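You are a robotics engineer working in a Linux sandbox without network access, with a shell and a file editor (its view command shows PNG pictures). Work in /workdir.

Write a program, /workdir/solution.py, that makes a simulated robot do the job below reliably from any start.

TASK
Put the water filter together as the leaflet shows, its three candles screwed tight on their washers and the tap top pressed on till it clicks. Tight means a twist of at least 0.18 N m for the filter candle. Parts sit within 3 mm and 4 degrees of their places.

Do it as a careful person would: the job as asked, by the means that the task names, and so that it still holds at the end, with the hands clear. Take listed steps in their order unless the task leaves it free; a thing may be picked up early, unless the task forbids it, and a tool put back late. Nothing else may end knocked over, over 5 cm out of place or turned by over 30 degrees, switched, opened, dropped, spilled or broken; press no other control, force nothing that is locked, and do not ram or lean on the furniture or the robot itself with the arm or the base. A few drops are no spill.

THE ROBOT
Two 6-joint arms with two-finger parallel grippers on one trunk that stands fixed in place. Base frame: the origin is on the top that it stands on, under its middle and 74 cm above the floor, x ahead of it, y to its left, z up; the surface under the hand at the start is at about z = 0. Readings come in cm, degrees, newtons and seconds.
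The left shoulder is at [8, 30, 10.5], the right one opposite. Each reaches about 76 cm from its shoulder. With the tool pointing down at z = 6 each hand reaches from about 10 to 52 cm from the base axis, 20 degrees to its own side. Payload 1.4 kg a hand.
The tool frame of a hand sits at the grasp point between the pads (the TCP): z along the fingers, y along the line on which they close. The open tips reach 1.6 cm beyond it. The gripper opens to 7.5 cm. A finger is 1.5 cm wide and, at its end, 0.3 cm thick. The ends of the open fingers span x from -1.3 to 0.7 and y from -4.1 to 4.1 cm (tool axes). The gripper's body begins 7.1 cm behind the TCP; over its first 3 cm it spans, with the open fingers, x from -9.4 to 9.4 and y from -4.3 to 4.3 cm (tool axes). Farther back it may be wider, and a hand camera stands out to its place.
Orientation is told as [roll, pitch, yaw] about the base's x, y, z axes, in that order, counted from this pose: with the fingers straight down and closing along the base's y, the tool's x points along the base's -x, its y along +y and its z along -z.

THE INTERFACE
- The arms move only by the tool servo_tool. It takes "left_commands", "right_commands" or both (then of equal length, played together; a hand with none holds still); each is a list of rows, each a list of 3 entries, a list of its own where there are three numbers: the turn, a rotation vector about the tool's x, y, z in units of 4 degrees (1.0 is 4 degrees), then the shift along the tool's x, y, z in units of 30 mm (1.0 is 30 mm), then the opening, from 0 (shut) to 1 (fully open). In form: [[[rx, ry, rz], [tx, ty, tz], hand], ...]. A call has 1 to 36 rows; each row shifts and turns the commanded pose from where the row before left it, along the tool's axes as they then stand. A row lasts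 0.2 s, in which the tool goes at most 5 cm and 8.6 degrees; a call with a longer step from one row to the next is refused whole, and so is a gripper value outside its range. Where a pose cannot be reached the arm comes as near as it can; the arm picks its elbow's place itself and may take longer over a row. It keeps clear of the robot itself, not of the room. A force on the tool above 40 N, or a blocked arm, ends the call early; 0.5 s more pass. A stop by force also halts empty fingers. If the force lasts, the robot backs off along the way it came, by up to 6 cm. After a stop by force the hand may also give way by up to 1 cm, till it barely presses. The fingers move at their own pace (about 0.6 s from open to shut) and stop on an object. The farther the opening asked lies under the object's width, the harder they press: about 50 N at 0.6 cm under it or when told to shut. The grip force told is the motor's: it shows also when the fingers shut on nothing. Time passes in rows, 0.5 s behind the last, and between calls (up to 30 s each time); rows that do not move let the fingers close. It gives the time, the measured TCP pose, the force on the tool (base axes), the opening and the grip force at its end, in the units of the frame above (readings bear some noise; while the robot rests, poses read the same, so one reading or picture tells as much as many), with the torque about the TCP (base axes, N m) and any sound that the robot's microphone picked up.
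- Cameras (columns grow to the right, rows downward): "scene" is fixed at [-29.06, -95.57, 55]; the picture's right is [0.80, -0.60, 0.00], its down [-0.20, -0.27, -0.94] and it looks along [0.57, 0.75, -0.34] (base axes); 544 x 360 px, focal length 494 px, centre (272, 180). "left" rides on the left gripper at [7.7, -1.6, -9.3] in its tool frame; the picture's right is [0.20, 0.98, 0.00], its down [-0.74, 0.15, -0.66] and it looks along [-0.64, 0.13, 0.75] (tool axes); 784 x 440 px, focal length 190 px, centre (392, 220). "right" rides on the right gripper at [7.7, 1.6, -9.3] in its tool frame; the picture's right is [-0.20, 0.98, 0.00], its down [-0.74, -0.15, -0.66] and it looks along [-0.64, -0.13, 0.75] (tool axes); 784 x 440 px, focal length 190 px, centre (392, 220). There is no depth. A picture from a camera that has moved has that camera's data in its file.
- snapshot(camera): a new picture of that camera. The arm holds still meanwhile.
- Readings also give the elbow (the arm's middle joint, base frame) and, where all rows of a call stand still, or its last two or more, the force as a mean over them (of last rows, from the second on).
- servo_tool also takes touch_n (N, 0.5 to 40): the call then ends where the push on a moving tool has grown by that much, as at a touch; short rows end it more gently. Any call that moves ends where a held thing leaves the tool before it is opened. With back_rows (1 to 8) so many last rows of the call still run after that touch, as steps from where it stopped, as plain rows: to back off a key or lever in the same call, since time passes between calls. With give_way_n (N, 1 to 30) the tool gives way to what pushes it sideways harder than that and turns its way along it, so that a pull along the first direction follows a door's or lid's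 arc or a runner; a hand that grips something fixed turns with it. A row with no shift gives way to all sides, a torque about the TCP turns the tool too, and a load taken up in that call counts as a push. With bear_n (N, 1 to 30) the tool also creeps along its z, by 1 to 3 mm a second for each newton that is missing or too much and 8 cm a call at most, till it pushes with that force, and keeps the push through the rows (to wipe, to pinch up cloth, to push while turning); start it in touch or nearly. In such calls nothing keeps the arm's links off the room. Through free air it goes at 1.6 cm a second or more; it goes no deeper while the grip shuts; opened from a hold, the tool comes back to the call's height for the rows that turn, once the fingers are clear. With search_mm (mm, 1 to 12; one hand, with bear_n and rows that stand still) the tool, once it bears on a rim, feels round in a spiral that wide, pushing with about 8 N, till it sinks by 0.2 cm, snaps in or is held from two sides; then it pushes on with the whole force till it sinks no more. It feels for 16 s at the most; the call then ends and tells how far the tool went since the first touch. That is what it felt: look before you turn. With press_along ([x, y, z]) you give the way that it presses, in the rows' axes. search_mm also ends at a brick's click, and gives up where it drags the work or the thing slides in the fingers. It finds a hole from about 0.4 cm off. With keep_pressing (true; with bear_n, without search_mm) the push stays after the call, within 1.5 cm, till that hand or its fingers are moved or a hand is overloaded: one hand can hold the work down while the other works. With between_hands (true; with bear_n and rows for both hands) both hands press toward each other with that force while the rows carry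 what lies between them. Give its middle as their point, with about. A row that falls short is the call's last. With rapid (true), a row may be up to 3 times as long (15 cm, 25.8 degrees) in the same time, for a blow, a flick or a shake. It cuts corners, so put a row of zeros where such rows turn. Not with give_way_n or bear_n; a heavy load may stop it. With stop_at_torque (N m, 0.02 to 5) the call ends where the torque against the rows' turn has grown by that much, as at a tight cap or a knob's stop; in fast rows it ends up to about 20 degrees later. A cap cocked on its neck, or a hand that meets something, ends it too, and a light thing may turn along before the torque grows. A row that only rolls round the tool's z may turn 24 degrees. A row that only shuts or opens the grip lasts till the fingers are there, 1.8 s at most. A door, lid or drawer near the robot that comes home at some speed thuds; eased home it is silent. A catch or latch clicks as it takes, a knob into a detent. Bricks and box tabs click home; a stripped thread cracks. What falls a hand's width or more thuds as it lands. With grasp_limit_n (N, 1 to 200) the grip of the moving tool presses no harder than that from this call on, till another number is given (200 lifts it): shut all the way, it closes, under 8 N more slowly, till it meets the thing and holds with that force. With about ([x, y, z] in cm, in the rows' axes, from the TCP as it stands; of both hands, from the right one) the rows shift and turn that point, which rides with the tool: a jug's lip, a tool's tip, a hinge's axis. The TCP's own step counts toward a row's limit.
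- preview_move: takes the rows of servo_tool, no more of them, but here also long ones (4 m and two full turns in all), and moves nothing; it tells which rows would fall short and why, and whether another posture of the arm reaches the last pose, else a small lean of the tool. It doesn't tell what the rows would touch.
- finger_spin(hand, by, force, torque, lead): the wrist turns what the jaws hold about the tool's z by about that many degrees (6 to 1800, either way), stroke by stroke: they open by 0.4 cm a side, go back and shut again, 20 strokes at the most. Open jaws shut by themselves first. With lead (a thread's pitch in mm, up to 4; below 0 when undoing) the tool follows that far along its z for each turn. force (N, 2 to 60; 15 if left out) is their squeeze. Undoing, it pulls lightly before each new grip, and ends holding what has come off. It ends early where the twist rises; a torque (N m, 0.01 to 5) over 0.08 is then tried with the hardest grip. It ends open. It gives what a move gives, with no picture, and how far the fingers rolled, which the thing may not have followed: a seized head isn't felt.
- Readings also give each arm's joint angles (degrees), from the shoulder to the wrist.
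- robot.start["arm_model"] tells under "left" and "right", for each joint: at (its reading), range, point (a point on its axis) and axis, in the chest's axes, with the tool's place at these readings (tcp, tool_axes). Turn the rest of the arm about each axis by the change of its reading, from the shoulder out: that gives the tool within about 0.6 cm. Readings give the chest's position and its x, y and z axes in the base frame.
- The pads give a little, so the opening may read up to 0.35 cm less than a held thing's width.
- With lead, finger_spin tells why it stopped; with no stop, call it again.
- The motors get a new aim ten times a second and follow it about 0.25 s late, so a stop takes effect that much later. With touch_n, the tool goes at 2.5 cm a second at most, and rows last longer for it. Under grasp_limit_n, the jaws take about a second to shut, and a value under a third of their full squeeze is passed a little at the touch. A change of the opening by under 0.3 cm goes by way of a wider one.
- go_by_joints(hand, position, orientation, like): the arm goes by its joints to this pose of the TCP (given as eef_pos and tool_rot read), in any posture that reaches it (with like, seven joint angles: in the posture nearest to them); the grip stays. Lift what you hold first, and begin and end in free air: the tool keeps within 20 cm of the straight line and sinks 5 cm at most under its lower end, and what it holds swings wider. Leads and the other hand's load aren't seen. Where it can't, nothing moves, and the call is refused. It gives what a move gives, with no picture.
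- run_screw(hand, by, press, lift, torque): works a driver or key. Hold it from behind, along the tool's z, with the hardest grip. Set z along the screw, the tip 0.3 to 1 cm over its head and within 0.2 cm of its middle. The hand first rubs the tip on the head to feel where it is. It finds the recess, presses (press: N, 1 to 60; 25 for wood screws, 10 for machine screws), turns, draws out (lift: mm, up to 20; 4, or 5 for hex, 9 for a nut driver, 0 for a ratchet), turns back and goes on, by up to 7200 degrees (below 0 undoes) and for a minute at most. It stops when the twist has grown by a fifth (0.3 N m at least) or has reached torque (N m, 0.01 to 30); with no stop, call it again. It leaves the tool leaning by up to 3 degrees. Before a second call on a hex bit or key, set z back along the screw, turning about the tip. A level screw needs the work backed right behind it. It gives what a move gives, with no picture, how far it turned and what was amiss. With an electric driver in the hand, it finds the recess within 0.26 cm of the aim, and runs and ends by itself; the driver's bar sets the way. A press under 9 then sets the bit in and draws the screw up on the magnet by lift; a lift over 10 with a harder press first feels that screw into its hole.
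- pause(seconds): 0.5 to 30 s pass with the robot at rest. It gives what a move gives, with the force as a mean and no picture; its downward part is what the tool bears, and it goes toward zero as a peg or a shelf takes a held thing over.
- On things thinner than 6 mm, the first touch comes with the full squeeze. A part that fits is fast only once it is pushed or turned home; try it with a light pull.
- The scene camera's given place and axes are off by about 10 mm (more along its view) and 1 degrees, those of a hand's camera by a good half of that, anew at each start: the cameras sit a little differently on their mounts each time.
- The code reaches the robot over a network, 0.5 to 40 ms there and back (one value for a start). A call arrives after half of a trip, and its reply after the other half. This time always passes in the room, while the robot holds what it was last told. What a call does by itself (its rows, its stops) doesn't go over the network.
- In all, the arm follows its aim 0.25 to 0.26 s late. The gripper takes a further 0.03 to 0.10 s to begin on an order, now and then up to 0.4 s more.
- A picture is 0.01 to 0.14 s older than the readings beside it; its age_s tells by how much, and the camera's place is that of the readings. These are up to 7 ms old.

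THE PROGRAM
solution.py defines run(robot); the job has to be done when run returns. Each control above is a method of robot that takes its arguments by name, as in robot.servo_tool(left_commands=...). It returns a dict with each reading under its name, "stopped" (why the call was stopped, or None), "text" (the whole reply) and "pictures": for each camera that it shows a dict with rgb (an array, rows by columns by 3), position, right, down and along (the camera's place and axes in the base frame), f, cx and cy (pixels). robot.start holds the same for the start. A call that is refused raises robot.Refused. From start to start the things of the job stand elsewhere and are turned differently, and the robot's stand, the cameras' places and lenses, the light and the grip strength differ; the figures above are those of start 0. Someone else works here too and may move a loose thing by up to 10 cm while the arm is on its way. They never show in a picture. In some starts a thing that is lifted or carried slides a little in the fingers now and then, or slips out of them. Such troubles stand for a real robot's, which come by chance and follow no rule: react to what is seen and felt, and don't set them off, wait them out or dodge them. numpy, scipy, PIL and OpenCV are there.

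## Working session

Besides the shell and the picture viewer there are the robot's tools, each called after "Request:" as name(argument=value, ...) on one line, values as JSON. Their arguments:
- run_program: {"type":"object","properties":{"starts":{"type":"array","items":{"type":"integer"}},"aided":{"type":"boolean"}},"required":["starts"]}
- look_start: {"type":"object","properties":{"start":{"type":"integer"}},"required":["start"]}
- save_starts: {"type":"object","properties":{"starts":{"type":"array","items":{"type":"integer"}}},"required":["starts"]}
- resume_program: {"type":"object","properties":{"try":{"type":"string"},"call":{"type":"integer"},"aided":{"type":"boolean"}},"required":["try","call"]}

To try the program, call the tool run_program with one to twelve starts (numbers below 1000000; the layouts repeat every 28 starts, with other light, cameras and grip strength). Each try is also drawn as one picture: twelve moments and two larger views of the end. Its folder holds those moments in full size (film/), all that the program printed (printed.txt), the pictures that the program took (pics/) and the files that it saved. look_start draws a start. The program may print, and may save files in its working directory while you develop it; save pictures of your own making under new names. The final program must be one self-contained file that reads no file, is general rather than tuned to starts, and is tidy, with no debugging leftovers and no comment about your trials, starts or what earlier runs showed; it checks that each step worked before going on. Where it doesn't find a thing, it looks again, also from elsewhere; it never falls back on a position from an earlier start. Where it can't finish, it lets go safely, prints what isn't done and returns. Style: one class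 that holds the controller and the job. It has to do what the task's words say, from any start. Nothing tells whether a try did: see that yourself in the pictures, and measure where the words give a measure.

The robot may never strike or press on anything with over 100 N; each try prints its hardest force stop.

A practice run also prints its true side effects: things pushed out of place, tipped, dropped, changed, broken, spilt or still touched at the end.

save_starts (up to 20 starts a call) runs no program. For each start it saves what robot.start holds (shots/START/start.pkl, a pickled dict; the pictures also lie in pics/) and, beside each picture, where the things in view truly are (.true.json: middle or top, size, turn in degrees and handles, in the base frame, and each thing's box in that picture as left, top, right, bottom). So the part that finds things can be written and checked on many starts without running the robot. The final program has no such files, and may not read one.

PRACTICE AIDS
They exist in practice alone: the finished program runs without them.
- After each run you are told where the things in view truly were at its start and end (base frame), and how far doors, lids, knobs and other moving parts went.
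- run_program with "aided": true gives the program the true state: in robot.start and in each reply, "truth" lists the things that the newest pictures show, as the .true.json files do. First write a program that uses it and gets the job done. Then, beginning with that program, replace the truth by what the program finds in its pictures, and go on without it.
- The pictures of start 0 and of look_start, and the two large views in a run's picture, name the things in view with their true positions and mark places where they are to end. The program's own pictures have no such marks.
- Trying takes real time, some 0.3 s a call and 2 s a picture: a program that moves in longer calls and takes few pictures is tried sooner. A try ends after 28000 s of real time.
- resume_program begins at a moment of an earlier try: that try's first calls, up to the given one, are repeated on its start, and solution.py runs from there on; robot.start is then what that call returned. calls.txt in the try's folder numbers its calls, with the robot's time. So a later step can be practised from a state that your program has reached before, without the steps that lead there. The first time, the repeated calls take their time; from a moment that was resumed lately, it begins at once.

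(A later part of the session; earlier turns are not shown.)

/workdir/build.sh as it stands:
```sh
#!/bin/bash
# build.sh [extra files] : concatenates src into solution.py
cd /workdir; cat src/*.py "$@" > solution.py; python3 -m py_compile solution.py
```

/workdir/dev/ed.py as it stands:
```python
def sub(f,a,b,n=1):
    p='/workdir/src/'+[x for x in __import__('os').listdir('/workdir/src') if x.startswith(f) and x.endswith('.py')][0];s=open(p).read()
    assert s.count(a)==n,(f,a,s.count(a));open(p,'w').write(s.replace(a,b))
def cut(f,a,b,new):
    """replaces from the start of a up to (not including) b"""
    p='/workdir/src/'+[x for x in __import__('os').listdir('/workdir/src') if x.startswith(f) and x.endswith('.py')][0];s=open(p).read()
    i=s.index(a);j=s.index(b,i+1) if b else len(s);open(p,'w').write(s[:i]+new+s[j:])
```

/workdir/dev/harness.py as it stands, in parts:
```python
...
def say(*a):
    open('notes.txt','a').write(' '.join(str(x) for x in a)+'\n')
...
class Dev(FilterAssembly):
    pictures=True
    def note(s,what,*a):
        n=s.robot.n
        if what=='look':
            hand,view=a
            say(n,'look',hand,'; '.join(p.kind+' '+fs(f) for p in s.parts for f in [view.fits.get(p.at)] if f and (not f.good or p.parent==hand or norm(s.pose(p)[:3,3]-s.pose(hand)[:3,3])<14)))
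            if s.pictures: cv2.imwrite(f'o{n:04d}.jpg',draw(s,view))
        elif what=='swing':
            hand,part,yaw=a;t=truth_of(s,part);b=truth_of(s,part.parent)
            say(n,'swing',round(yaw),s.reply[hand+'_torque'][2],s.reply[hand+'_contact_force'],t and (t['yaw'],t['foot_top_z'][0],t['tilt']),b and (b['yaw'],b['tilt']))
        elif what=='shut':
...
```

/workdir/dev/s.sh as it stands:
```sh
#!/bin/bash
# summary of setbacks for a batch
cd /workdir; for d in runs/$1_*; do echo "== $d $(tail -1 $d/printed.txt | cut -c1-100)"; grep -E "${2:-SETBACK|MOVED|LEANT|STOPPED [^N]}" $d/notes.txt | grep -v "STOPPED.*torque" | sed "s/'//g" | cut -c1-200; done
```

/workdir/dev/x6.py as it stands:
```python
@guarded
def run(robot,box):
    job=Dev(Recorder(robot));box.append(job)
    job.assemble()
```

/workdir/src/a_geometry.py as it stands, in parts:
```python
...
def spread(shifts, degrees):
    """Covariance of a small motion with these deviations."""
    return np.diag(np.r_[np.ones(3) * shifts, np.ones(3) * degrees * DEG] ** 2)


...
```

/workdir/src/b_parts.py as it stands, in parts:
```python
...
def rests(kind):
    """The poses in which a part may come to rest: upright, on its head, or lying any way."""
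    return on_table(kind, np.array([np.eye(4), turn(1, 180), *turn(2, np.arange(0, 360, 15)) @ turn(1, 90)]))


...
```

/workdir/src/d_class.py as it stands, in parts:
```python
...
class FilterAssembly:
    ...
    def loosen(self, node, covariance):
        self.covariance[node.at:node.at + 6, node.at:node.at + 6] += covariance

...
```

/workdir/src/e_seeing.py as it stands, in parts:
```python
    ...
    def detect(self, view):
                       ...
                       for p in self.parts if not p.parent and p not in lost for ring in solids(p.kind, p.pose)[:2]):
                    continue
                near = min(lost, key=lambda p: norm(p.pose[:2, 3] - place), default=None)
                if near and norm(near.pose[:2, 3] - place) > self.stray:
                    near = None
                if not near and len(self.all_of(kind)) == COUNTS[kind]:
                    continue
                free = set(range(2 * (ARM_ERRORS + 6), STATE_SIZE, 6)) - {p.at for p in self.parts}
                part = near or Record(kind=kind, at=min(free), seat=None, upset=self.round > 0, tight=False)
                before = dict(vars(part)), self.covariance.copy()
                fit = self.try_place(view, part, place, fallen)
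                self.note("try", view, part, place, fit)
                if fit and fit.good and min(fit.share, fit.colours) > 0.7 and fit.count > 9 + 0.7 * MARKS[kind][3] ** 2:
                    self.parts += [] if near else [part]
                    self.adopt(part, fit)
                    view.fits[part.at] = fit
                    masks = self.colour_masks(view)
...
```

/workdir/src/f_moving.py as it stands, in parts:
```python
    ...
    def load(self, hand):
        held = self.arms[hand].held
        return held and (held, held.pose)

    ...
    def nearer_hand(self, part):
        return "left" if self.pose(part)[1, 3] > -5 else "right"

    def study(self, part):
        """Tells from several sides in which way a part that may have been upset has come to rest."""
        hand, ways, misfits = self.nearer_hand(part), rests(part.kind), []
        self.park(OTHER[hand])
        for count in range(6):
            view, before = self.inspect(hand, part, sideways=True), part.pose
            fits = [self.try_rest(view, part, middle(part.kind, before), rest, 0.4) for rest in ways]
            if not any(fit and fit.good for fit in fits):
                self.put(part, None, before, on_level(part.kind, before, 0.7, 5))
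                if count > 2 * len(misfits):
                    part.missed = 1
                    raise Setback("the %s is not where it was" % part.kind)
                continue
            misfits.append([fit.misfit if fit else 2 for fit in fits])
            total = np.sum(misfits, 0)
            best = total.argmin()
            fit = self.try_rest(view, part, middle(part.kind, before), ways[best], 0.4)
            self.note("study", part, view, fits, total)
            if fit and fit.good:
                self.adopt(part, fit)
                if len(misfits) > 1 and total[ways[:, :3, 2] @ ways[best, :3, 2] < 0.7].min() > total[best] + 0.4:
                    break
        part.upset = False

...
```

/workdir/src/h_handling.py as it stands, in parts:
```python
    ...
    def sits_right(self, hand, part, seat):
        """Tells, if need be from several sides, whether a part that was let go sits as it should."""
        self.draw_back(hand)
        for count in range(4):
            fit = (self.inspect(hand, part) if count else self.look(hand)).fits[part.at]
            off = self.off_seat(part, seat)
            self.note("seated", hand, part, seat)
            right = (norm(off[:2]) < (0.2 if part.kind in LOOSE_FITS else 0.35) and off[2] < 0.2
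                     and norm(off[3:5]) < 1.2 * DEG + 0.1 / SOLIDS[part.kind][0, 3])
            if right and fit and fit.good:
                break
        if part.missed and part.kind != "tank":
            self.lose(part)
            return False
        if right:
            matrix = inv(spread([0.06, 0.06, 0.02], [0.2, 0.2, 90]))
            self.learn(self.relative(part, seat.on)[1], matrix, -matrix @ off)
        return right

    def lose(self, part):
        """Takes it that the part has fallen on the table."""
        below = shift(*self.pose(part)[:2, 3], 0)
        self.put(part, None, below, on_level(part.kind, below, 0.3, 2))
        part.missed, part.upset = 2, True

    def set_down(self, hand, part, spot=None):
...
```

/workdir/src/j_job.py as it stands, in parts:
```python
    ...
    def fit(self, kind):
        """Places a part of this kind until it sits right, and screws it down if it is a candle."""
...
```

```bash
cd /workdir && python3 - <<'EOF'
import pickle
L=pickle.load(open('/workdir/runs/036_start91/log.pkl','rb'))
last=None
for i,(n,kw,r) in enumerate(L):
    for t in r.get('truth',[]):
        if t['name']=='tap seal':
            k=(t['centre'],t['tilt'],t['yaw'])
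            if k!=last and i<125: print(i,k,t['foot_top_z'],[x for x in t if x not in('name','centre','size','yaw','tilt','foot_top_z')])
            last=k
EOF
awk '$1<=29' runs/036_start91/notes.txt | cut -c1-150 | tail -12; grep -h STUDY runs/0[23]*/notes.txt | grep -c "(180"; grep -h TIPPED runs/0[23]*/notes.txt | grep -o "'tilt': [0-9]*" | sort | uniq -c | sort -k3 -n | tail -5
```

```text
0 ([54.2, -5.7, 1.3], 0, -69.0) [0.0, 2.5] []
39 ([54.1, -5.8, 4.5], 1, -69.0) [3.2, 5.8] []
41 ([53.0, -7.5, 7.8], 1, -69.0) [6.5, 9.1] []
43 ([20.9, -12.1, 5.4], 66, -108.0) [4.1, 6.8] []
45 ([20.7, -12.1, 1.5], 66, -108.0) [0.1, 2.8] []
46 ([20.6, -12.1, 1.5], 66, -108.0) [0.2, 2.8] []
47 ([21.1, -12.2, 0.7], 90, -91.0) [-0.2, 1.6] []
85 ([21.0, -12.4, 0.7], 90, -90.0) [-0.2, 1.6] []
86 ([20.7, -12.3, 3.7], 90, -89.0) [2.8, 4.6] []
88 ([26.6, 1.5, 19.6], 1, -62.0) [18.4, 20.9] []
90 ([29.0, 5.2, 11.7], 1, -62.0) [10.4, 12.9] []
92 ([29.1, 5.2, 10.1], 1, -62.0) [8.9, 11.4] []
94 ([29.3, 5.0, 10.1], 0, -63.0) [8.8, 11.3] []
97 ([29.3, 5.0, 8.7], 1, -63.0) [7.5, 10.0] []
98 ([29.3, 5.1, 8.1], 0, -63.0) [6.8, 9.3] []
18 STEP seal t 39.3 cpu 9
21 look right strainer n29 sh0.86 col1.00 sur1 ok; seal n21 sh1.00 col0.91 sur4 ok
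21 STUDY seal down 0.19 next up 0.21 dist 15 along -0.2 (0, -69.0)
23 look right seal n18 sh1.00 col0.95 sur1 ok; candle n15 sh0.32 col0.75 sur0 BAD
23 STUDY seal down 0.27 next up 0.44 dist 19 along -0.28 (0, -69.0)
25 look right strainer n28 sh0.88 col1.00 sur1 ok; seal n20 sh1.00 col0.94 sur3 ok
25 STUDY seal down 0.4 next up 0.57 dist 15 along -0.19 (0, -69.0)
27 look right seal n18 sh1.00 col0.93 sur2 ok; candle n15 sh0.42 col0.70 sur0 BAD
27 STUDY seal down 0.48 next up 0.75 dist 19 along -0.28 (0, -69.0)
29 look right strainer n27 sh0.90 col1.00 sur0 ok; seal n20 sh1.00 col0.91 sur0 ok
29 STUDY seal down 0.58 next up 1.08 dist 15 along -0.22 (0, -69.0)
29 plan seal [53.6 -5.4  2.5] right 1.77 side tilt 32 yaw -60 None
3
      1 'tilt': 155
      1 'tilt': 163
      1 'tilt': 166
      3 'tilt': 179
      7 'tilt': 180
```

```bash
cd /workdir && for f in runs/0[23]*/notes.txt; do grep STUDY $f | awk -v d=${f:5:12} '{k=$3; if ($3=="tap") k="tap"; line=$0; if (prev!="" && ($1-pn>4)) print d, prev; prev=line; pn=$1} END{if (prev!="") print d, prev}'; done | cut -c1-110; ls runs/*/st_*.pkl | wc -l
```

```text
028_start22/ 77 STUDY seal 285 0.94 next 105 1.18 dist 15 along 0.09 (90, 29.0)
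028_start22/ 159 STUDY tap top 255 0.5 next 105 1.5 dist 15 along 0.13 (90, -1.0)
028_start22/ 179 STUDY tap top 330 2.23 next 150 2.65 dist 19 along -0.1 (90, 70.0)
028_start22/ 187 STUDY tap top 0 2.27 next 165 2.78 dist 19 along 0.18 (90, 70.0)
028_start22/ 195 STUDY tap top 330 0.49 next 165 1.49 dist 19 along -0.19 (90, 70.0)
028_start22/ 271 STUDY candle 195 0.64 next 30 2.41 dist 16 along -0.12 (91, -76.0)
028_start25/ 81 STUDY seal 120 0.99 next 285 1.21 dist 16 along 0.2 (90, 8.0)
028_start25/ 154 STUDY tap top 255 0.6 next 75 1.63 dist 17 along 0.07 (90, 166.0)
028_start25/ 247 STUDY candle 255 0.8 next 60 2.48 dist 20 along 0.13 (90, -22.0)
028_start26/ 42 STUDY seal down 0.56 next up 1.1 dist 15 along -0.2 (180, 119.0)
028_start26/ 71 STUDY seal 285 0.76 next 135 1.12 dist 15 along 0.18 (90, -172.0)
028_start26/ 160 STUDY tap top up 1.2 next 120 1.8 dist 20 along 0.24 (0, -14.0)
028_start26/ 255 STUDY candle up 1.04 next 45 3.27 dist 17 along 0.99 (0, 33.0)
029_start73/ 181 STUDY candle up 0.82 next down 2.69 dist 18 along 0.39 (0, -14.0)
029_start74/ 361 STUDY candle up 0.8 next down 3.12 dist 18 along 0.81 (0, -41.0)
029_start75/ 39 STUDY seal down 0.58 next up 0.59 dist 20 along -0.99 (0, -104.0)
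029_start75/ 73 STUDY seal 225 1.07 next 30 1.18 dist 16 along -0.09 (90, -51.0)
029_start75/ 98 STUDY seal 225 0.91 next 45 1.15 dist 16 along 0.18 (90, -51.0)
029_start75/ 127 STUDY seal 225 0.95 next 30 1.08 dist 16 along 0.07 (90, -52.0)
029_start75/ 154 STUDY seal 225 0.96 next 45 1.23 dist 16 along 0.05 (90, 128.0)
029_start75/ 182 STUDY seal 210 1.03 next 30 1.13 dist 16 along -0.0 (90, 128.0)
029_start75/ 208 STUDY seal 225 0.84 next 30 1.08 dist 16 along 0.14 (90, 128.0)
029_start75/ 233 STUDY seal 225 0.98 next 30 1.27 dist 16 along 0.1 (90, -53.0)
029_start75/ 261 STUDY seal 210 0.99 next 45 1.16 dist 16 along 0.06 (90, -51.0)
029_start75/ 287 STUDY seal 210 0.86 next 45 1.16 dist 16 along 0.01 (90, -48.0)
029_start77/ 173 STUDY candle 330 0.56 next 180 2.46 dist 17 along -0.21 (91, 26.0)
029_start77/ 189 STUDY candle up 0.79 next down 2.95 dist 19 along 0.77 (0, 149.0)
033_start75/ 191 STUDY candle up 1.46 next down 3.13 dist 16 along 0.41 (0, 99.0)
033_start78/ 190 STUDY candle up 1.0 next down 2.93 dist 18 along 0.58 (0, 139.0)
033_start79/ 164 STUDY candle up 0.86 next 315 2.58 dist 19 along 0.55 (0, -109.0)
033_start80/ 58 STUDY tap top up 0.46 next 165 1.87 dist 14 along 0.47 (0, 81.0)
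033_start80/ 188 STUDY candle up 0.81 next down 2.86 dist 19 along 0.8 (0, 123.0)
033_start81/ 31 STUDY seal up 0.96 next down 1.23 dist 14 along 0.3 (0, -77.0)
033_start82/ 29 STUDY seal 150 0.29 next down 1.4 dist 21 along 0.12 (90, -132.0)
033_start82/ 57 STUDY seal 135 0.32 next 315 0.73 dist 17 along -0.04 (90, -132.0)
033_start83/ 186 STUDY candle up 1.42 next down 2.7 dist 17 along 0.06 (0, 114.0)
034_start82/ 161 STUDY candle up 0.82 next 0 3.03 dist 18 along 0.99 (0, 33.0)
034_start84/ 163 STUDY candle up 1.22 next down 2.86 dist 19 along 0.43 (0, -37.0)
034_start84/ 176 STUDY candle up 1.3 next down 2.86 dist 17 along 0.25 (0, -81.0)
034_start86/ 193 STUDY candle up 1.1 next down 2.82 dist 16 along 0.52 (0, 79.0)
036_start90/ 271 STUDY candle up 0.51 next 165 3.07 dist 18 along 0.9 (0, -97.0)
036_start91/ 29 STUDY seal down 0.58 next up 1.08 dist 15 along -0.22 (0, -69.0)
036_start91/ 64 STUDY seal 0 0.7 next 180 1.16 dist 15 along 0.02 (90, -91.0)
036_start91/ 116 STUDY tap top up 0.68 next down 0.96 dist 19 along 0.7 (0, -179.0)
036_start91/ 256 STUDY candle up 0.51 next down 1.28 dist 17 along 0.22 (0, -149.0)
036_start91/ 264 STUDY candle up 1.23 next down 2.88 dist 16 along 0.21 (0, -149.0)
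036_start92/ 191 STUDY candle up 1.32 next down 2.94 dist 18 along 0.37 (0, -4.0)
036_start92/ 213 STUDY candle 210 0.64 next 15 2.31 dist 20 along 0.05 (91, 127.0)
036_start93/ 263 STUDY candle up 0.53 next down 1.24 dist 19 along 0.2 (0, -97.0)
036_start93/ 277 STUDY candle up 1.11 next down 2.6 dist 19 along 0.23 (0, -97.0)
036_start94/ 186 STUDY candle up 0.68 next down 1.44 dist 18 along 0.06 (0, 166.0)
036_start94/ 206 STUDY candle up 1.69 next down 3.12 dist 16 along 0.2 (0, 166.0)
175
```

```bash
cd /workdir/dev && cat > _e.py <<'EOF'
from ed import *
sub('e_','''seat=None, upset=self.round > 0, tight=False)''','''seat=None, upset=self.round > 0, fell=False, tight=False)''')
sub('f_','''        """Tells from several sides in which way a part that may have been upset has come to rest."""
        hand, ways, misfits = self.nearer_hand(part), rests(part.kind), []
''','''        """Tells from several sides how a part that may have been upset rests; only after a fall, also on its head."""
        hand, ways, misfits = self.nearer_hand(part), rests(part.kind), []
        ways = ways[part.fell | (ways[:, 2, 2] > -0.5)]
''')
sub('h_','''        part.missed, part.upset = 2, True
''','''        part.missed, part.upset, part.fell = 2, True, True
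''')
sub('h_','''            if right and fit and fit.good:
                break
''','''            if right and fit and fit.good:
                break
            self.loosen(part, spread(0.15, [2, 2, 0.5]))
''')
EOF
python3 _e.py && cd .. && ./build.sh dev/harness.py dev/x6.py
```

```text
(no output)
```

Request:
run_program(starts=[600,601,602,603,604,605,606,607,608,609], aided=true)

```text
start 600: the program ran to its end; ended at 910 s after 608 calls; force stops 0; side effects: none; picture: runs/037_start600/film.png
truly, at the start (base frame, cm): water filter base middle [41.8, 4.8, 8.8], turned -94.0 degrees; tap seal middle [11.2, -3.1, 1.3], turned 118.0 degrees; candle deck middle [32.6, 33.3, 2.1], turned -86.0 degrees; sealing washer middle [16.0, 25.3, 0.4], turned -86.0 degrees; sealing washer middle [40.9, -11.5, 0.4], turned 49.0 degrees; sealing washer middle [10.3, -14.4, 0.4], turned 96.0 degrees; upper tank middle [55.3, 28.8, 5.6], turned 166.0 degrees; filter lid middle [30.5, -25.5, 1.4], turned -90.0 degrees; strainer cup middle [50.0, -10.9, 1.4], turned -91.0 degrees; filler cap middle [48.3, -23.7, 1.5], turned -7.0 degrees; tap top middle [16.2, -23.0, 1.6], turned 67.0 degrees; filter candle middle [16.0, 17.9, 4.2], turned 155.0 degrees; filter candle middle [20.2, 5.2, 4.2], turned -4.0 degrees; idli mould middle [46.5, -42.3, 2.1], turned -110.0 degrees; idli mould middle [30.0, -43.3, 2.1], turned -55.0 degrees; water filter leaflet middle [66.9, -15.0, 13.3], turned -90.0 degrees
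truly, at the end (base frame, cm): water filter base middle [41.0, 6.0, 8.8], turned -104.0 degrees; candle deck middle [43.6, 5.3, 17.4], turned -104.0 degrees; upper tank middle [42.8, 5.6, 22.0], turned 133.0 degrees; filter lid middle [42.9, 5.6, 28.3], turned -61.0 degrees; strainer cup middle [42.9, 5.6, 29.3], turned -70.0 degrees; filler cap middle [42.9, 5.6, 31.5], turned 57.0 degrees; tap top middle [30.9, 8.5, 8.7], turned 108.0 degrees; filter candle middle [43.9, 1.5, 21.4], turned -49.0 degrees; filter candle middle [38.7, 6.6, 21.4], turned -173.0 degrees; filter candle middle [45.7, 8.6, 21.4], turned 7.0 degrees; idli mould middle [30.0, -43.3, 2.1], turned -55.0 degrees; idli mould middle [27.9, -59.0, 2.1], turned -90.0 degrees; steamer hood middle [51.0, -60.0, 8.8], turned -90.0 degrees; idli mould middle [46.5, -42.3, 2.1], turned -110.0 degrees
The water filter is put together.

start 601: the program ran to its end; ended at 104 s after 52 calls; force stops 0; side effects: none; picture: runs/037_start601/film.png
truly, at the start (base frame, cm): water filter base middle [39.7, 15.0, 8.8], turned -90.0 degrees; candle deck middle [26.0, 46.5, 2.1], turned -129.0 degrees; sealing washer middle [23.7, 6.6, 0.4], turned 71.0 degrees; sealing washer middle [34.8, 2.0, 0.4], turned -172.0 degrees; sealing washer middle [32.4, -9.5, 0.4], turned -85.0 degrees; upper tank middle [57.2, 40.2, 5.6], turned 168.0 degrees; filter lid middle [16.5, -12.3, 1.4], turned 97.0 degrees; strainer cup middle [49.5, -1.3, 1.4], turned -71.0 degrees; filler cap middle [44.2, -16.0, 1.5], turned -77.0 degrees; tap top middle [16.0, 2.9, 1.6], turned -49.0 degrees; filter candle middle [16.6, 23.4, 4.2], turned 87.0 degrees; filter candle middle [29.8, 28.6, 4.2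], turned -92.0 degrees; filter candle middle [12.4, 13.0, 4.2], turned 60.0 degrees; idli mould middle [46.5, -32.3, 2.1], turned -110.0 degrees; idli mould middle [30.0, -33.3, 2.1], turned -55.0 degrees; steamer hood middle [51.0, -50.0, 8.8], turned -90.0 degrees
truly, at the end (base frame, cm): water filter base middle [39.7, 15.0, 8.8], turned -90.0 degrees; tap seal middle [29.4, 15.0, 8.1], turned -145.0 degrees; candle deck middle [26.0, 46.5, 2.1], turned -129.0 degrees; sealing washer middle [23.7, 6.6, 0.4], turned 71.0 degrees; sealing washer middle [34.8, 2.0, 0.4], turned -172.0 degrees; sealing washer middle [32.4, -9.5, 0.4], turned -85.0 degrees; upper tank middle [57.2, 40.2, 5.6], turned 168.0 degrees; filter lid middle [16.5, -12.3, 1.4], turned 97.0 degrees; strainer cup middle [49.5, -1.3, 1.4], turned -71.0 degrees; filler cap middle [44.2, -16.0, 1.5], turned -77.0 degrees; tap top middle [9.0, 4.1, 1.6], turned -51.0 degrees; filter candle middle [16.6, 23.4, 4.2], turned 87.0 degrees; filter candle middle [29.8, 28.6, 4.2], turned -92.0 degrees; filter candle middle [12.4, 13.0, 4.2], turned 60.0 degrees; idli mould middle [27.9, -49.0, 2.1], turned -90.0 degrees; idli mould middle [30.0, -33.3, 2.1], turned -55.0 degrees
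Traceback (most recent call last):
  File "solution.py", line 1920, in fetch
    self.study(part)
    ~~~~~~~~~~^^^^^^
  File "solution.py", line 1455, in study
    self.note("study", part, view, fits, total)
    ~~~~~~~~~^^^^^^^^^^^^^^^^^^^^^^^^^^^^^^^^^^
  File "solution.py", line 2114, in note
    p,v,fits,m=a;t=truth_of(s,p);b=m.argmin();names=['up','down']+[str(y) for y in range(0,360,15)];W=rests(p.kind)[:,:3,2];o=np.where(W@W[b]<.7,m,99).argmin()
                                                                                                                              ~~~~~~~~^^^^^^^^^^^^^^^^
ValueError: operands could not be broadcast together with shapes (26,) (25,) ()

start 602: the program ran to its end; ended at 968 s after 617 calls; force stops 0; side effects: none; picture: runs/037_start602/film.png
truly, at the start (base frame, cm): water filter base middle [40.7, 5.6, 8.8], turned -90.0 degrees; candle deck middle [34.7, 36.6, 2.1], turned 6.0 degrees; sealing washer middle [19.4, 12.7, 0.4], turned -138.0 degrees; sealing washer middle [35.1, -8.6, 0.4], turned -86.0 degrees; sealing washer middle [21.0, 3.1, 0.4], turned 159.0 degrees; upper tank middle [63.5, 26.8, 5.6], turned -21.0 degrees; filter lid middle [20.3, -16.7, 1.4], turned 11.0 degrees; strainer cup middle [48.0, -10.3, 1.4], turned 19.0 degrees; filler cap middle [51.1, -22.3, 1.5], turned -1.0 degrees; tap top middle [36.1, -17.1, 1.6], turned 67.0 degrees; filter candle middle [16.0, 33.0, 4.2], turned -21.0 degrees; filter candle middle [8.0, 16.0, 4.2], turned -41.0 degrees; filter candle middle [22.6, 21.4, 4.2], turned -66.0 degrees; idli mould middle [46.5, -37.3, 2.1], turned -110.0 degrees; idli mould middle [30.0, -38.3, 2.1], turned -55.0 degrees; steamer hood middle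 [51.0, -55.0, 8.8], turned -90.0 degrees
truly, at the end (base frame, cm): water filter base middle [40.3, 6.7, 8.8], turned -99.0 degrees; candle deck middle [43.0, 6.2, 17.4], turned -100.0 degrees; upper tank middle [42.2, 6.4, 22.0], turned -42.0 degrees; filter lid middle [42.1, 6.4, 28.3], turned 57.0 degrees; strainer cup middle [42.1, 6.3, 29.3], turned -13.0 degrees; filler cap middle [42.0, 6.4, 31.5], turned 59.0 degrees; tap top middle [30.1, 8.3, 8.7], turned 92.0 degrees; filter candle middle [38.0, 7.1, 21.4], turned -113.0 degrees; filter candle middle [43.6, 2.5, 21.4], turned -136.0 degrees; filter candle middle [44.8, 9.6, 21.4], turned -125.0 degrees; idli mould middle [30.0, -38.3, 2.1], turned -55.0 degrees; idli mould middle [27.9, -54.0, 2.1], turned -90.0 degrees; steamer hood middle [51.0, -55.0, 8.8], turned -90.0 degrees; post knob middle [23.0, -67.0, 1.1], turned -90.0 degrees; idli mould middle [46.5, -37.3, 2.1], turned -110.0 degrees
The water filter is put together.

start 603: the program ran to its end; ended at 260 s after 171 calls; force stops 0; side effects: none; picture: runs/037_start603/film.png
truly, at the start (base frame, cm): water filter base middle [39.7, 5.0, 8.8], turned -90.0 degrees; candle deck middle [33.8, 34.2, 2.1], turned -89.0 degrees; sealing washer middle [36.6, -9.6, 0.4], turned 50.0 degrees; sealing washer middle [13.1, -10.0, 0.4], turned 88.0 degrees; upper tank middle [62.3, 24.4, 5.6], turned -88.0 degrees; filter lid middle [30.5, -25.5, 1.4], turned -90.0 degrees; strainer cup middle [49.1, -12.8, 1.4], turned 88.0 degrees; filler cap middle [48.9, -24.3, 1.5], turned -82.0 degrees; tap top middle [20.8, -5.6, 1.6], turned -61.0 degrees; filter candle middle [19.3, 32.9, 4.2], turned 63.0 degrees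; filter candle middle [30.7, 19.2, 4.2], turned 110.0 degrees; filter candle middle [16.7, 8.0, 4.2], turned 66.0 degrees; idli mould middle [46.5, -42.3, 2.1], turned -110.0 degrees; idli mould middle [30.0, -43.3, 2.1], turned -55.0 degrees; water filter leaflet middle [66.9, -15.0, 13.3], turned -90.0 degrees; steamer hood middle [51.0, -60.0, 8.8], turned -90.0 degrees
truly, at the end (base frame, cm): water filter base middle [39.7, 5.0, 8.8], turned -90.0 degrees; candle deck middle [42.4, 5.0, 17.4], turned -90.0 degrees; upper tank middle [62.3, 24.4, 5.6], turned -88.0 degrees; filter lid middle [30.5, -25.5, 1.4], turned -90.0 degrees; strainer cup middle [49.1, -12.8, 1.4], turned 88.0 degrees; filler cap middle [48.9, -24.3, 1.5], turned -82.0 degrees; tap top middle [29.3, 5.0, 8.7], turned -40.0 degrees; filter candle middle [19.3, 32.9, 4.2], turned 63.0 degrees; filter candle middle [30.7, 19.2, 4.2], turned 110.0 degrees; filter candle middle [16.7, 8.0, 4.2], turned 66.0 degrees; idli mould middle [30.0, -43.3, 2.1], turned -55.0 degrees; idli mould middle [27.9, -59.0, 2.1], turned -90.0 degrees; idli mould middle [46.5, -42.3, 2.1], turned -110.0 degrees; steamer hood middle [51.0, -60.0, 8.8], turned -90.0 degrees
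Traceback (most recent call last):
  File "solution.py", line 1920, in fetch
    self.study(part)
    ~~~~~~~~~~^^^^^^
  File "solution.py", line 1455, in study
    self.note("study", part, view, fits, total)
    ~~~~~~~~~^^^^^^^^^^^^^^^^^^^^^^^^^^^^^^^^^^
  File "solution.py", line 2114, in note
    p,v,fits,m=a;t=truth_of(s,p);b=m.argmin();names=['up','down']+[str(y) for y in range(0,360,15)];W=rests(p.kind)[:,:3,2];o=np.where(W@W[b]<.7,m,99).argmin()
                                                                                                                              ~~~~~~~~^^^^^^^^^^^^^^^^
ValueError: operands could not be broadcast together with shapes (26,) (25,) ()

start 604: the program ran to its end; ended at 537 s after 301 calls; force stops 0; side effects: none; picture: runs/037_start604/film.png
truly, at the start (base frame, cm): water filter base middle [39.7, 35.0, 8.8], turned -90.0 degrees; candle deck middle [34.3, 64.4, 2.1], turned -89.0 degrees; sealing washer middle [19.0, 17.6, 0.4], turned -97.0 degrees; sealing washer middle [15.8, 35.0, 0.4], turned 43.0 degrees; sealing washer middle [18.7, 24.6, 0.4], turned -131.0 degrees; upper tank middle [58.5, 59.1, 5.6], turned 75.0 degrees; filter lid middle [30.5, 4.5, 1.4], turned -90.0 degrees; strainer cup middle [47.6, 18.0, 1.4], turned -82.0 degrees; filler cap middle [47.3, 4.5, 1.5], turned -96.0 degrees; tap top middle [35.0, 19.7, 1.6], turned -158.0 degrees; filter candle middle [13.2, 48.7, 4.2], turned -24.0 degrees; filter candle middle [13.6, 57.6, 4.2], turned -36.0 degrees; filter candle middle [21.9, 48.3, 4.2], turned -20.0 degrees; steamer hood middle [51.0, -30.0, 8.8], turned -90.0 degrees; idli mould middle [27.9, -29.0, 2.1], turned -90.0 degrees; steamer dish middle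 [37.5, -46.0, 7.9], turned -90.0 degrees
truly, at the end (base frame, cm): water filter base middle [39.7, 35.0, 8.8], turned -90.0 degrees; candle deck middle [42.4, 35.0, 17.4], turned -90.0 degrees; sealing washer middle [43.7, 38.7, 16.8], turned -61.0 degrees; sealing washer middle [37.3, 35.0, 16.8], turned -30.0 degrees; sealing washer middle [43.7, 31.4, 16.8], turned -174.0 degrees; upper tank middle [58.5, 59.1, 5.6], turned 75.0 degrees; filter lid middle [30.5, 4.5, 1.4], turned -90.0 degrees; strainer cup middle [47.6, 18.0, 1.4], turned -82.0 degrees; filler cap middle [47.3, 4.5, 1.5], turned -96.0 degrees; tap top middle [29.3, 34.9, 8.7], turned -137.0 degrees; filter candle middle [13.2, 48.7, 4.2], turned -24.0 degrees; filter candle middle [13.6, 57.6, 4.2], turned -36.0 degrees; filter candle middle [21.9, 48.3, 4.2], turned -20.0 degrees; post knob middle [23.0, -42.0, 1.1], turned -90.0 degrees; peg block middle [23.2, -51.0, 0.8], turned -90.0 degrees; idli mould middle [27.9, -29.0, 2.1], turned -90.0 degrees
Traceback (most recent call last):
  File "solution.py", line 1920, in fetch
    self.study(part)
    ~~~~~~~~~~^^^^^^
  File "solution.py", line 1455, in study
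    self.note("study", part, view, fits, total)
    ~~~~~~~~~^^^^^^^^^^^^^^^^^^^^^^^^^^^^^^^^^^
  File "solution.py", line 2114, in note
    p,v,fits,m=a;t=truth_of(s,p);b=m.argmin();names=['up','down']+[str(y) for y in range(0,360,15)];W=rests(p.kind)[:,:3,2];o=np.where(W@W[b]<.7,m,99).argmin()
                                                                                                                              ~~~~~~~~^^^^^^^^^^^^^^^^
ValueError: operands could not be broadcast together with shapes (26,) (25,) ()

start 605: the program ran to its end; ended at 304 s after 178 calls; force stops 0; side effects: none; picture: runs/037_start605/film.png
truly, at the start (base frame, cm): water filter base middle [37.7, 34.6, 8.8], turned -90.0 degrees; tap seal middle [18.9, 30.0, 1.3], turned 68.0 degrees; candle deck middle [33.8, 63.7, 2.1], turned -97.0 degrees; sealing washer middle [33.0, 12.8, 0.4], turned 34.0 degrees; sealing washer middle [14.9, 24.8, 0.4], turned -93.0 degrees; sealing washer middle [33.0, 20.3, 0.4], turned 137.0 degrees; upper tank middle [64.2, 52.7, 5.6], turned 162.0 degrees; filter lid middle [19.9, 6.5, 1.4], turned 90.0 degrees; strainer cup middle [44.6, 16.8, 1.4], turned 81.0 degrees; filler cap middle [49.5, 3.5, 1.5], turned 100.0 degrees; tap top middle [40.5, 3.8, 1.6], turned -69.0 degrees; filter candle middle [32.9, 48.5, 4.2], turned -23.0 degrees; filter candle middle [13.0, 50.1, 4.2], turned -14.0 degrees; filter candle middle [15.6, 39.9, 4.2], turned -39.0 degrees; steamer hood middle [51.5, -29.9, 8.8], turned -90.0 degrees; idli mould middle [27.9, -29.0, 2.1], turned -90.0 degrees
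truly, at the end (base frame, cm): water filter base middle [37.7, 34.6, 8.8], turned -90.0 degrees; candle deck middle [40.3, 34.6, 17.4], turned -89.0 degrees; sealing washer middle [41.5, 38.2, 16.8], turned 95.0 degrees; sealing washer middle [35.2, 34.6, 16.8], turned -142.0 degrees; sealing washer middle [41.6, 31.0, 16.8], turned 115.0 degrees; upper tank middle [57.5, 46.5, 5.6], turned 165.0 degrees; filter lid middle [19.9, 6.5, 1.4], turned 90.0 degrees; strainer cup middle [44.6, 16.8, 1.4], turned 81.0 degrees; filler cap middle [49.5, 3.5, 1.5], turned 100.0 degrees; tap top middle [27.3, 34.5, 8.7], turned -59.0 degrees; filter candle middle [32.9, 48.5, 4.2], turned -23.0 degrees; filter candle middle [13.0, 50.1, 4.2], turned -14.0 degrees; filter candle middle [15.6, 39.9, 4.2], turned -39.0 degrees; idli mould middle [27.9, -29.0, 2.1], turned -90.0 degrees; steamer dish middle [37.5, -46.0, 7.9], turned -90.0 degrees; idli middle [26.2, -63.7, 1.5], turned -90.0 degrees
Traceback (most recent call last):
  File "solution.py", line 1920, in fetch
    self.study(part)
    ~~~~~~~~~~^^^^^^
  File "solution.py", line 1455, in study
    self.note("study", part, view, fits, total)
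    ~~~~~~~~~^^^^^^^^^^^^^^^^^^^^^^^^^^^^^^^^^^
  File "solution.py", line 2114, in note
    p,v,fits,m=a;t=truth_of(s,p);b=m.argmin();names=['up','down']+[str(y) for y in range(0,360,15)];W=rests(p.kind)[:,:3,2];o=np.where(W@W[b]<.7,m,99).argmin()
                                                                                                                              ~~~~~~~~^^^^^^^^^^^^^^^^
ValueError: operands could not be broadcast together with shapes (26,) (25,) ()

start 606: the program ran to its end; ended at 390 s after 254 calls; force stops 0; side effects: none; picture: runs/037_start606/film.png
truly, at the start (base frame, cm): water filter base middle [38.1, 19.1, 8.8], turned -88.0 degrees; candle deck middle [26.8, 45.9, 2.1], turned -96.0 degrees; sealing washer middle [20.1, 0.3, 0.4], turned 7.0 degrees; sealing washer middle [12.2, -0.4, 0.4], turned 178.0 degrees; upper tank middle [52.1, 44.0, 5.6], turned -91.0 degrees; filter lid middle [27.4, -12.2, 1.4], turned -88.0 degrees; strainer cup middle [42.1, 2.8, 1.4], turned -12.0 degrees; filler cap middle [43.1, -13.6, 1.5], turned -153.0 degrees; tap top middle [19.9, 13.2, 1.6], turned -65.0 degrees; filter candle middle [20.4, 21.6, 4.2], turned 0.0 degrees; filter candle middle [12.1, 19.4, 4.2], turned -144.0 degrees; filter candle middle [18.3, 30.7, 4.2], turned -41.0 degrees; idli mould middle [41.5, -32.3, 2.1], turned -110.0 degrees; idli mould middle [25.0, -33.3, 2.1], turned -55.0 degrees; steamer hood middle [46.0, -50.0, 8.8], turned -90.0 degrees; idli mould middle [22.9, -49.0, 2.1], turned -90.0 degrees
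truly, at the end (base frame, cm): water filter base middle [37.9, 19.4, 8.8], turned -91.0 degrees; candle deck middle [39.3, 18.6, 17.4], turned 149.0 degrees; upper tank middle [52.1, 44.0, 5.6], turned -91.0 degrees; filter lid middle [27.4, -12.2, 1.4], turned -88.0 degrees; strainer cup middle [42.1, 2.8, 1.4], turned -12.0 degrees; filler cap middle [43.1, -13.6, 1.5], turned -153.0 degrees; filter candle middle [41.8, 15.7, 21.4], turned -28.0 degrees; filter candle middle [12.1, 19.4, 4.2], turned -144.0 degrees; filter candle middle [18.3, 30.7, 4.2], turned -41.0 degrees; idli mould middle [25.0, -33.3, 2.1], turned -55.0 degrees; steamer hood middle [46.0, -50.0, 8.8], turned -90.0 degrees; idli mould middle [41.5, -32.3, 2.1], turned -110.0 degrees; steamer dish middle [32.5, -66.0, 7.9], turned -90.0 degrees; peg block middle [18.2, -71.0, 0.8], turned -90.0 degrees
Traceback (most recent call last):
  File "solution.py", line 1920, in fetch
    self.study(part)
    ~~~~~~~~~~^^^^^^
  File "solution.py", line 1455, in study
    self.note("study", part, view, fits, total)
    ~~~~~~~~~^^^^^^^^^^^^^^^^^^^^^^^^^^^^^^^^^^
  File "solution.py", line 2114, in note
    p,v,fits,m=a;t=truth_of(s,p);b=m.argmin();names=['up','down']+[str(y) for y in range(0,360,15)];W=rests(p.kind)[:,:3,2];o=np.where(W@W[b]<.7,m,99).argmin()
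                                                                                                                              ~~~~~~~~^^^^^^^^^^^^^^^^
ValueError: operands could not be broadcast together with shapes (26,) (25,) ()

start 607: the program ran to its end; ended at 240 s after 158 calls; force stops 0; side effects: none; picture: runs/037_start607/film.png
truly, at the start (base frame, cm): water filter base middle [42.8, 24.6, 8.8], turned -91.0 degrees; tap seal middle [18.6, 28.0, 1.3], turned -104.0 degrees; candle deck middle [32.9, 54.5, 2.1], turned -90.0 degrees; sealing washer middle [35.7, 39.1, 0.4], turned -130.0 degrees; sealing washer middle [14.1, 5.9, 0.4], turned 69.0 degrees; sealing washer middle [23.7, 13.8, 0.4], turned -173.0 degrees; upper tank middle [56.4, 48.3, 5.6], turned -64.0 degrees; filter lid middle [30.7, -0.8, 1.4], turned -90.0 degrees; strainer cup middle [49.0, 7.9, 1.4], turned -88.0 degrees; filler cap middle [50.2, -3.9, 1.5], turned -91.0 degrees; tap top middle [32.6, 10.8, 1.6], turned -76.0 degrees; filter candle middle [26.6, 23.8, 4.2], turned 79.0 degrees; filter candle middle [17.6, 45.9, 4.2], turned 99.0 degrees; filter candle middle [16.0, 18.2, 4.2], turned -49.0 degrees; idli mould middle [46.5, -22.3, 2.1], turned -110.0 degrees; steamer hood middle [51.0, -40.0, 8.8], turned -90.0 degrees
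truly, at the end (base frame, cm): water filter base middle [42.8, 24.6, 8.8], turned -91.0 degrees; candle deck middle [45.5, 24.5, 17.4], turned -91.0 degrees; sealing washer middle [46.8, 28.1, 16.8], turned -125.0 degrees; sealing washer middle [46.7, 20.8, 16.8], turned 110.0 degrees; sealing washer middle [40.4, 24.5, 16.8], turned 176.0 degrees; upper tank middle [56.4, 48.3, 5.6], turned -64.0 degrees; filter lid middle [30.7, -0.8, 1.4], turned -90.0 degrees; strainer cup middle [49.0, 7.9, 1.4], turned -88.0 degrees; filler cap middle [50.2, -3.9, 1.5], turned -91.0 degrees; tap top middle [32.4, 24.7, 8.7], turned -66.0 degrees; filter candle middle [26.6, 23.8, 4.2], turned 79.0 degrees; filter candle middle [17.6, 45.9, 4.2], turned 99.0 degrees; filter candle middle [16.0, 18.2, 4.2], turned -49.0 degrees; steamer hood middle [51.0, -40.0, 8.8], turned -90.0 degrees; steamer dish middle [37.5, -56.0, 7.9], turned -90.0 degrees
Traceback (most recent call last):
  File "solution.py", line 1920, in fetch
    self.study(part)
    ~~~~~~~~~~^^^^^^
  File "solution.py", line 1455, in study
    self.note("study", part, view, fits, total)
    ~~~~~~~~~^^^^^^^^^^^^^^^^^^^^^^^^^^^^^^^^^^
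  File "solution.py", line 2114, in note
    p,v,fits,m=a;t=truth_of(s,p);b=m.argmin();names=['up','down']+[str(y) for y in range(0,360,15)];W=rests(p.kind)[:,:3,2];o=np.where(W@W[b]<.7,m,99).argmin()
                                                                                                                              ~~~~~~~~^^^^^^^^^^^^^^^^
ValueError: operands could not be broadcast together with shapes (26,) (25,) ()

start 608: the program ran to its end; ended at 326 s after 230 calls; force stops 0; side effects: none; picture: runs/037_start608/film.png
truly, at the start (base frame, cm): water filter base middle [39.7, 5.0, 8.8], turned -90.0 degrees; tap seal middle [50.0, 23.2, 1.3], turned 111.0 degrees; candle deck middle [28.5, 35.3, 2.1], turned -1.0 degrees; sealing washer middle [14.4, 10.0, 0.4], turned -13.0 degrees; sealing washer middle [22.7, -0.2, 0.4], turned -74.0 degrees; sealing washer middle [23.7, -11.3, 0.4], turned -36.0 degrees; upper tank middle [56.5, 36.1, 5.6], turned -169.0 degrees; filter lid middle [23.9, -24.4, 1.4], turned -88.0 degrees; strainer cup middle [49.6, -11.9, 1.4], turned -104.0 degrees; filler cap middle [47.8, -24.5, 1.5], turned -21.0 degrees; tap top middle [45.3, 18.7, 1.6], turned -15.0 degrees; filter candle middle [15.6, -3.2, 4.2], turned 101.0 degrees; filter candle middle [13.6, 21.6, 4.2], turned -71.0 degrees; filter candle middle [33.7, 19.3, 4.2], turned -176.0 degrees; idli mould middle [46.5, -42.3, 2.1], turned -110.0 degrees; idli mould middle [30.0, -43.3, 2.1], turned -55.0 degrees
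truly, at the end (base frame, cm): water filter base middle [39.7, 5.0, 8.8], turned -90.0 degrees; candle deck middle [42.5, 5.0, 17.4], turned -90.0 degrees; sealing washer middle [43.7, 8.7, 16.8], turned -34.0 degrees; sealing washer middle [37.4, 5.0, 16.8], turned -39.0 degrees; sealing washer middle [43.7, 1.5, 16.8], turned 13.0 degrees; upper tank middle [56.5, 36.1, 5.6], turned -169.0 degrees; filter lid middle [23.9, -24.4, 1.4], turned -88.0 degrees; strainer cup middle [49.6, -11.9, 1.4], turned -104.0 degrees; filler cap middle [47.8, -24.5, 1.5], turned -21.0 degrees; tap top middle [29.3, 5.0, 8.7], turned 27.0 degrees; filter candle middle [15.6, -3.2, 4.2], turned 101.0 degrees; filter candle middle [13.6, 21.6, 4.2], turned -71.0 degrees; filter candle middle [33.7, 19.3, 4.2], turned -176.0 degrees; idli mould middle [30.0, -43.3, 2.1], turned -55.0 degrees; idli mould middle [27.9, -59.0, 2.1], turned -90.0 degrees; idli mould middle [46.5, -42.3, 2.1], turned -110.0 degrees
Traceback (most recent call last):
  File "solution.py", line 1920, in fetch
    self.study(part)
    ~~~~~~~~~~^^^^^^
  File "solution.py", line 1455, in study
    self.note("study", part, view, fits, total)
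    ~~~~~~~~~^^^^^^^^^^^^^^^^^^^^^^^^^^^^^^^^^^
  File "solution.py", line 2114, in note
    p,v,fits,m=a;t=truth_of(s,p);b=m.argmin();names=['up','down']+[str(y) for y in range(0,360,15)];W=rests(p.kind)[:,:3,2];o=np.where(W@W[b]<.7,m,99).argmin()
                                                                                                                              ~~~~~~~~^^^^^^^^^^^^^^^^
ValueError: operands could not be broadcast together with shapes (26,) (25,) ()

start 609: the program ran to its end; ended at 875 s after 557 calls; force stops 0; side effects: none; picture: runs/037_start609/film.png
truly, at the start (base frame, cm): water filter base middle [32.3, 10.4, 8.8], turned -91.0 degrees; candle deck middle [28.8, 37.9, 2.1], turned -85.0 degrees; sealing washer middle [9.5, 6.3, 0.4], turned 44.0 degrees; sealing washer middle [10.7, -3.2, 0.4], turned -160.0 degrees; upper tank middle [51.1, 36.5, 5.6], turned -15.0 degrees; filter lid middle [25.5, -20.5, 1.4], turned -90.0 degrees; strainer cup middle [40.8, -5.5, 1.4], turned -87.0 degrees; filler cap middle [43.9, -20.1, 1.5], turned -14.0 degrees; tap top middle [16.6, -2.3, 1.6], turned 159.0 degrees; filter candle middle [14.1, 40.9, 4.2], turned 9.0 degrees; filter candle middle [14.2, 17.3, 4.2], turned 151.0 degrees; filter candle middle [1.1, 11.8, 4.2], turned -151.0 degrees; idli mould middle [41.5, -37.3, 2.1], turned -110.0 degrees; idli mould middle [25.0, -38.3, 2.1], turned -55.0 degrees; steamer hood middle [46.0, -55.0, 8.8], turned -90.0 degrees; water filter leaflet middle [61.9, -10.0, 13.3], turned -90.0 degrees
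truly, at the end (base frame, cm): water filter base middle [31.9, 11.7, 8.8], turned -102.0 degrees; candle deck middle [33.1, 10.6, 17.4], turned 138.0 degrees; upper tank middle [33.8, 11.3, 22.0], turned -66.0 degrees; filter lid middle [33.9, 11.3, 28.3], turned -63.0 degrees; strainer cup middle [33.9, 11.3, 29.3], turned -142.0 degrees; filler cap middle [34.0, 11.3, 31.5], turned 31.0 degrees; tap top middle [21.7, 13.9, 8.7], turned -175.0 degrees; filter candle middle [29.6, 12.2, 21.4], turned -135.0 degrees; filter candle middle [36.5, 14.4, 21.4], turned 112.0 degrees; filter candle middle [35.0, 7.3, 21.4], turned -153.0 degrees; idli mould middle [25.0, -38.3, 2.1], turned -55.0 degrees; idli mould middle [22.9, -54.0, 2.1], turned -90.0 degrees; steamer hood middle [46.0, -55.0, 8.8], turned -90.0 degrees; idli mould middle [41.5, -37.3, 2.1], turned -110.0 degrees; post knob middle [18.0, -67.0, 1.1], turned -90.0 degrees; steamer dish middle [32.5, -71.0, 7.9], turned -90.0 degrees
The water filter is put together.
```

```bash
cd /workdir && python3 - <<'EOF'
p='dev/harness.py';s=open(p).read()
s=s.replace("W=rests(p.kind)[:,:3,2];o=","W=rests(p.kind)[:,:3,2]\n            if len(m)<len(W): W=np.delete(W,1,0);names.remove('down')\n            o=")
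s=s.replace("    def note(s,what,*a):\n","    def note(s,*a):\n        try: s.note2(*a)\n        except Exception: say('NOTE FAILED',traceback.format_exc(limit=-1))\n    def note2(s,what,*a):\n")
open(p,'w').write(s)
EOF
dev/s.sh 037 | cut -c1-150
```

```text
== runs/037_start600 The water filter is put together.
== runs/037_start601 ValueError: operands could not be broadcast together with shapes (26,) (25,) () 
47 MOVED tap top [16.0, 2.9, 1.6] [9.0, 4.1, 1.6] -49.0 -51.0 0 ([15.38, 2.33, 7.34], [21.22, -42.74, 35.56])
48 SETBACK the tap top is not where it was [place, fetch, pick, come_near, confirm]
== runs/037_start602 The water filter is put together.
369 SETBACK the right hand was held up [place, fetch, pick, insist_on_arrival]
492 SETBACK the tank needs another grip [place]
554 SETBACK the strainer is not where it was [place, hover, come_near, confirm]
589 SETBACK the cap needs another grip [place]
== runs/037_start603 ValueError: operands could not be broadcast together with shapes (26,) (25,) () 
== runs/037_start604 ValueError: operands could not be broadcast together with shapes (26,) (25,) () 
123 SETBACK the deck does not go in [place, insert]
153 SETBACK the deck does not go in [place, insert]
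182 SETBACK the deck does not go in [place, insert]
== runs/037_start605 ValueError: operands could not be broadcast together with shapes (26,) (25,) () 
9 MOVED upper tank [64.2, 52.7, 5.6] [57.5, 46.5, 5.6] 162.0 165.0 0 ([49.28, 54.97, 13.62], [14.38, 2.02, 25.55])
== runs/037_start606 ValueError: operands could not be broadcast together with shapes (26,) (25,) () 
== runs/037_start607 ValueError: operands could not be broadcast together with shapes (26,) (25,) () 
== runs/037_start608 ValueError: operands could not be broadcast together with shapes (26,) (25,) () 
69 SETBACK the tap top does not click [place, press_till_click]
82 SETBACK the tap top does not click [place, press_till_click]
97 SETBACK the tap top does not click [place, press_till_click]
== runs/037_start609 The water filter is put together.
527 LEANT [the left forearm leant on something, up to 7 N]
527 SETBACK the left hand did not arrive (leant on something) [place, fetch, pick, come_near, go]
528 LEANT [the left forearm leant on something, up to 7 N]
```

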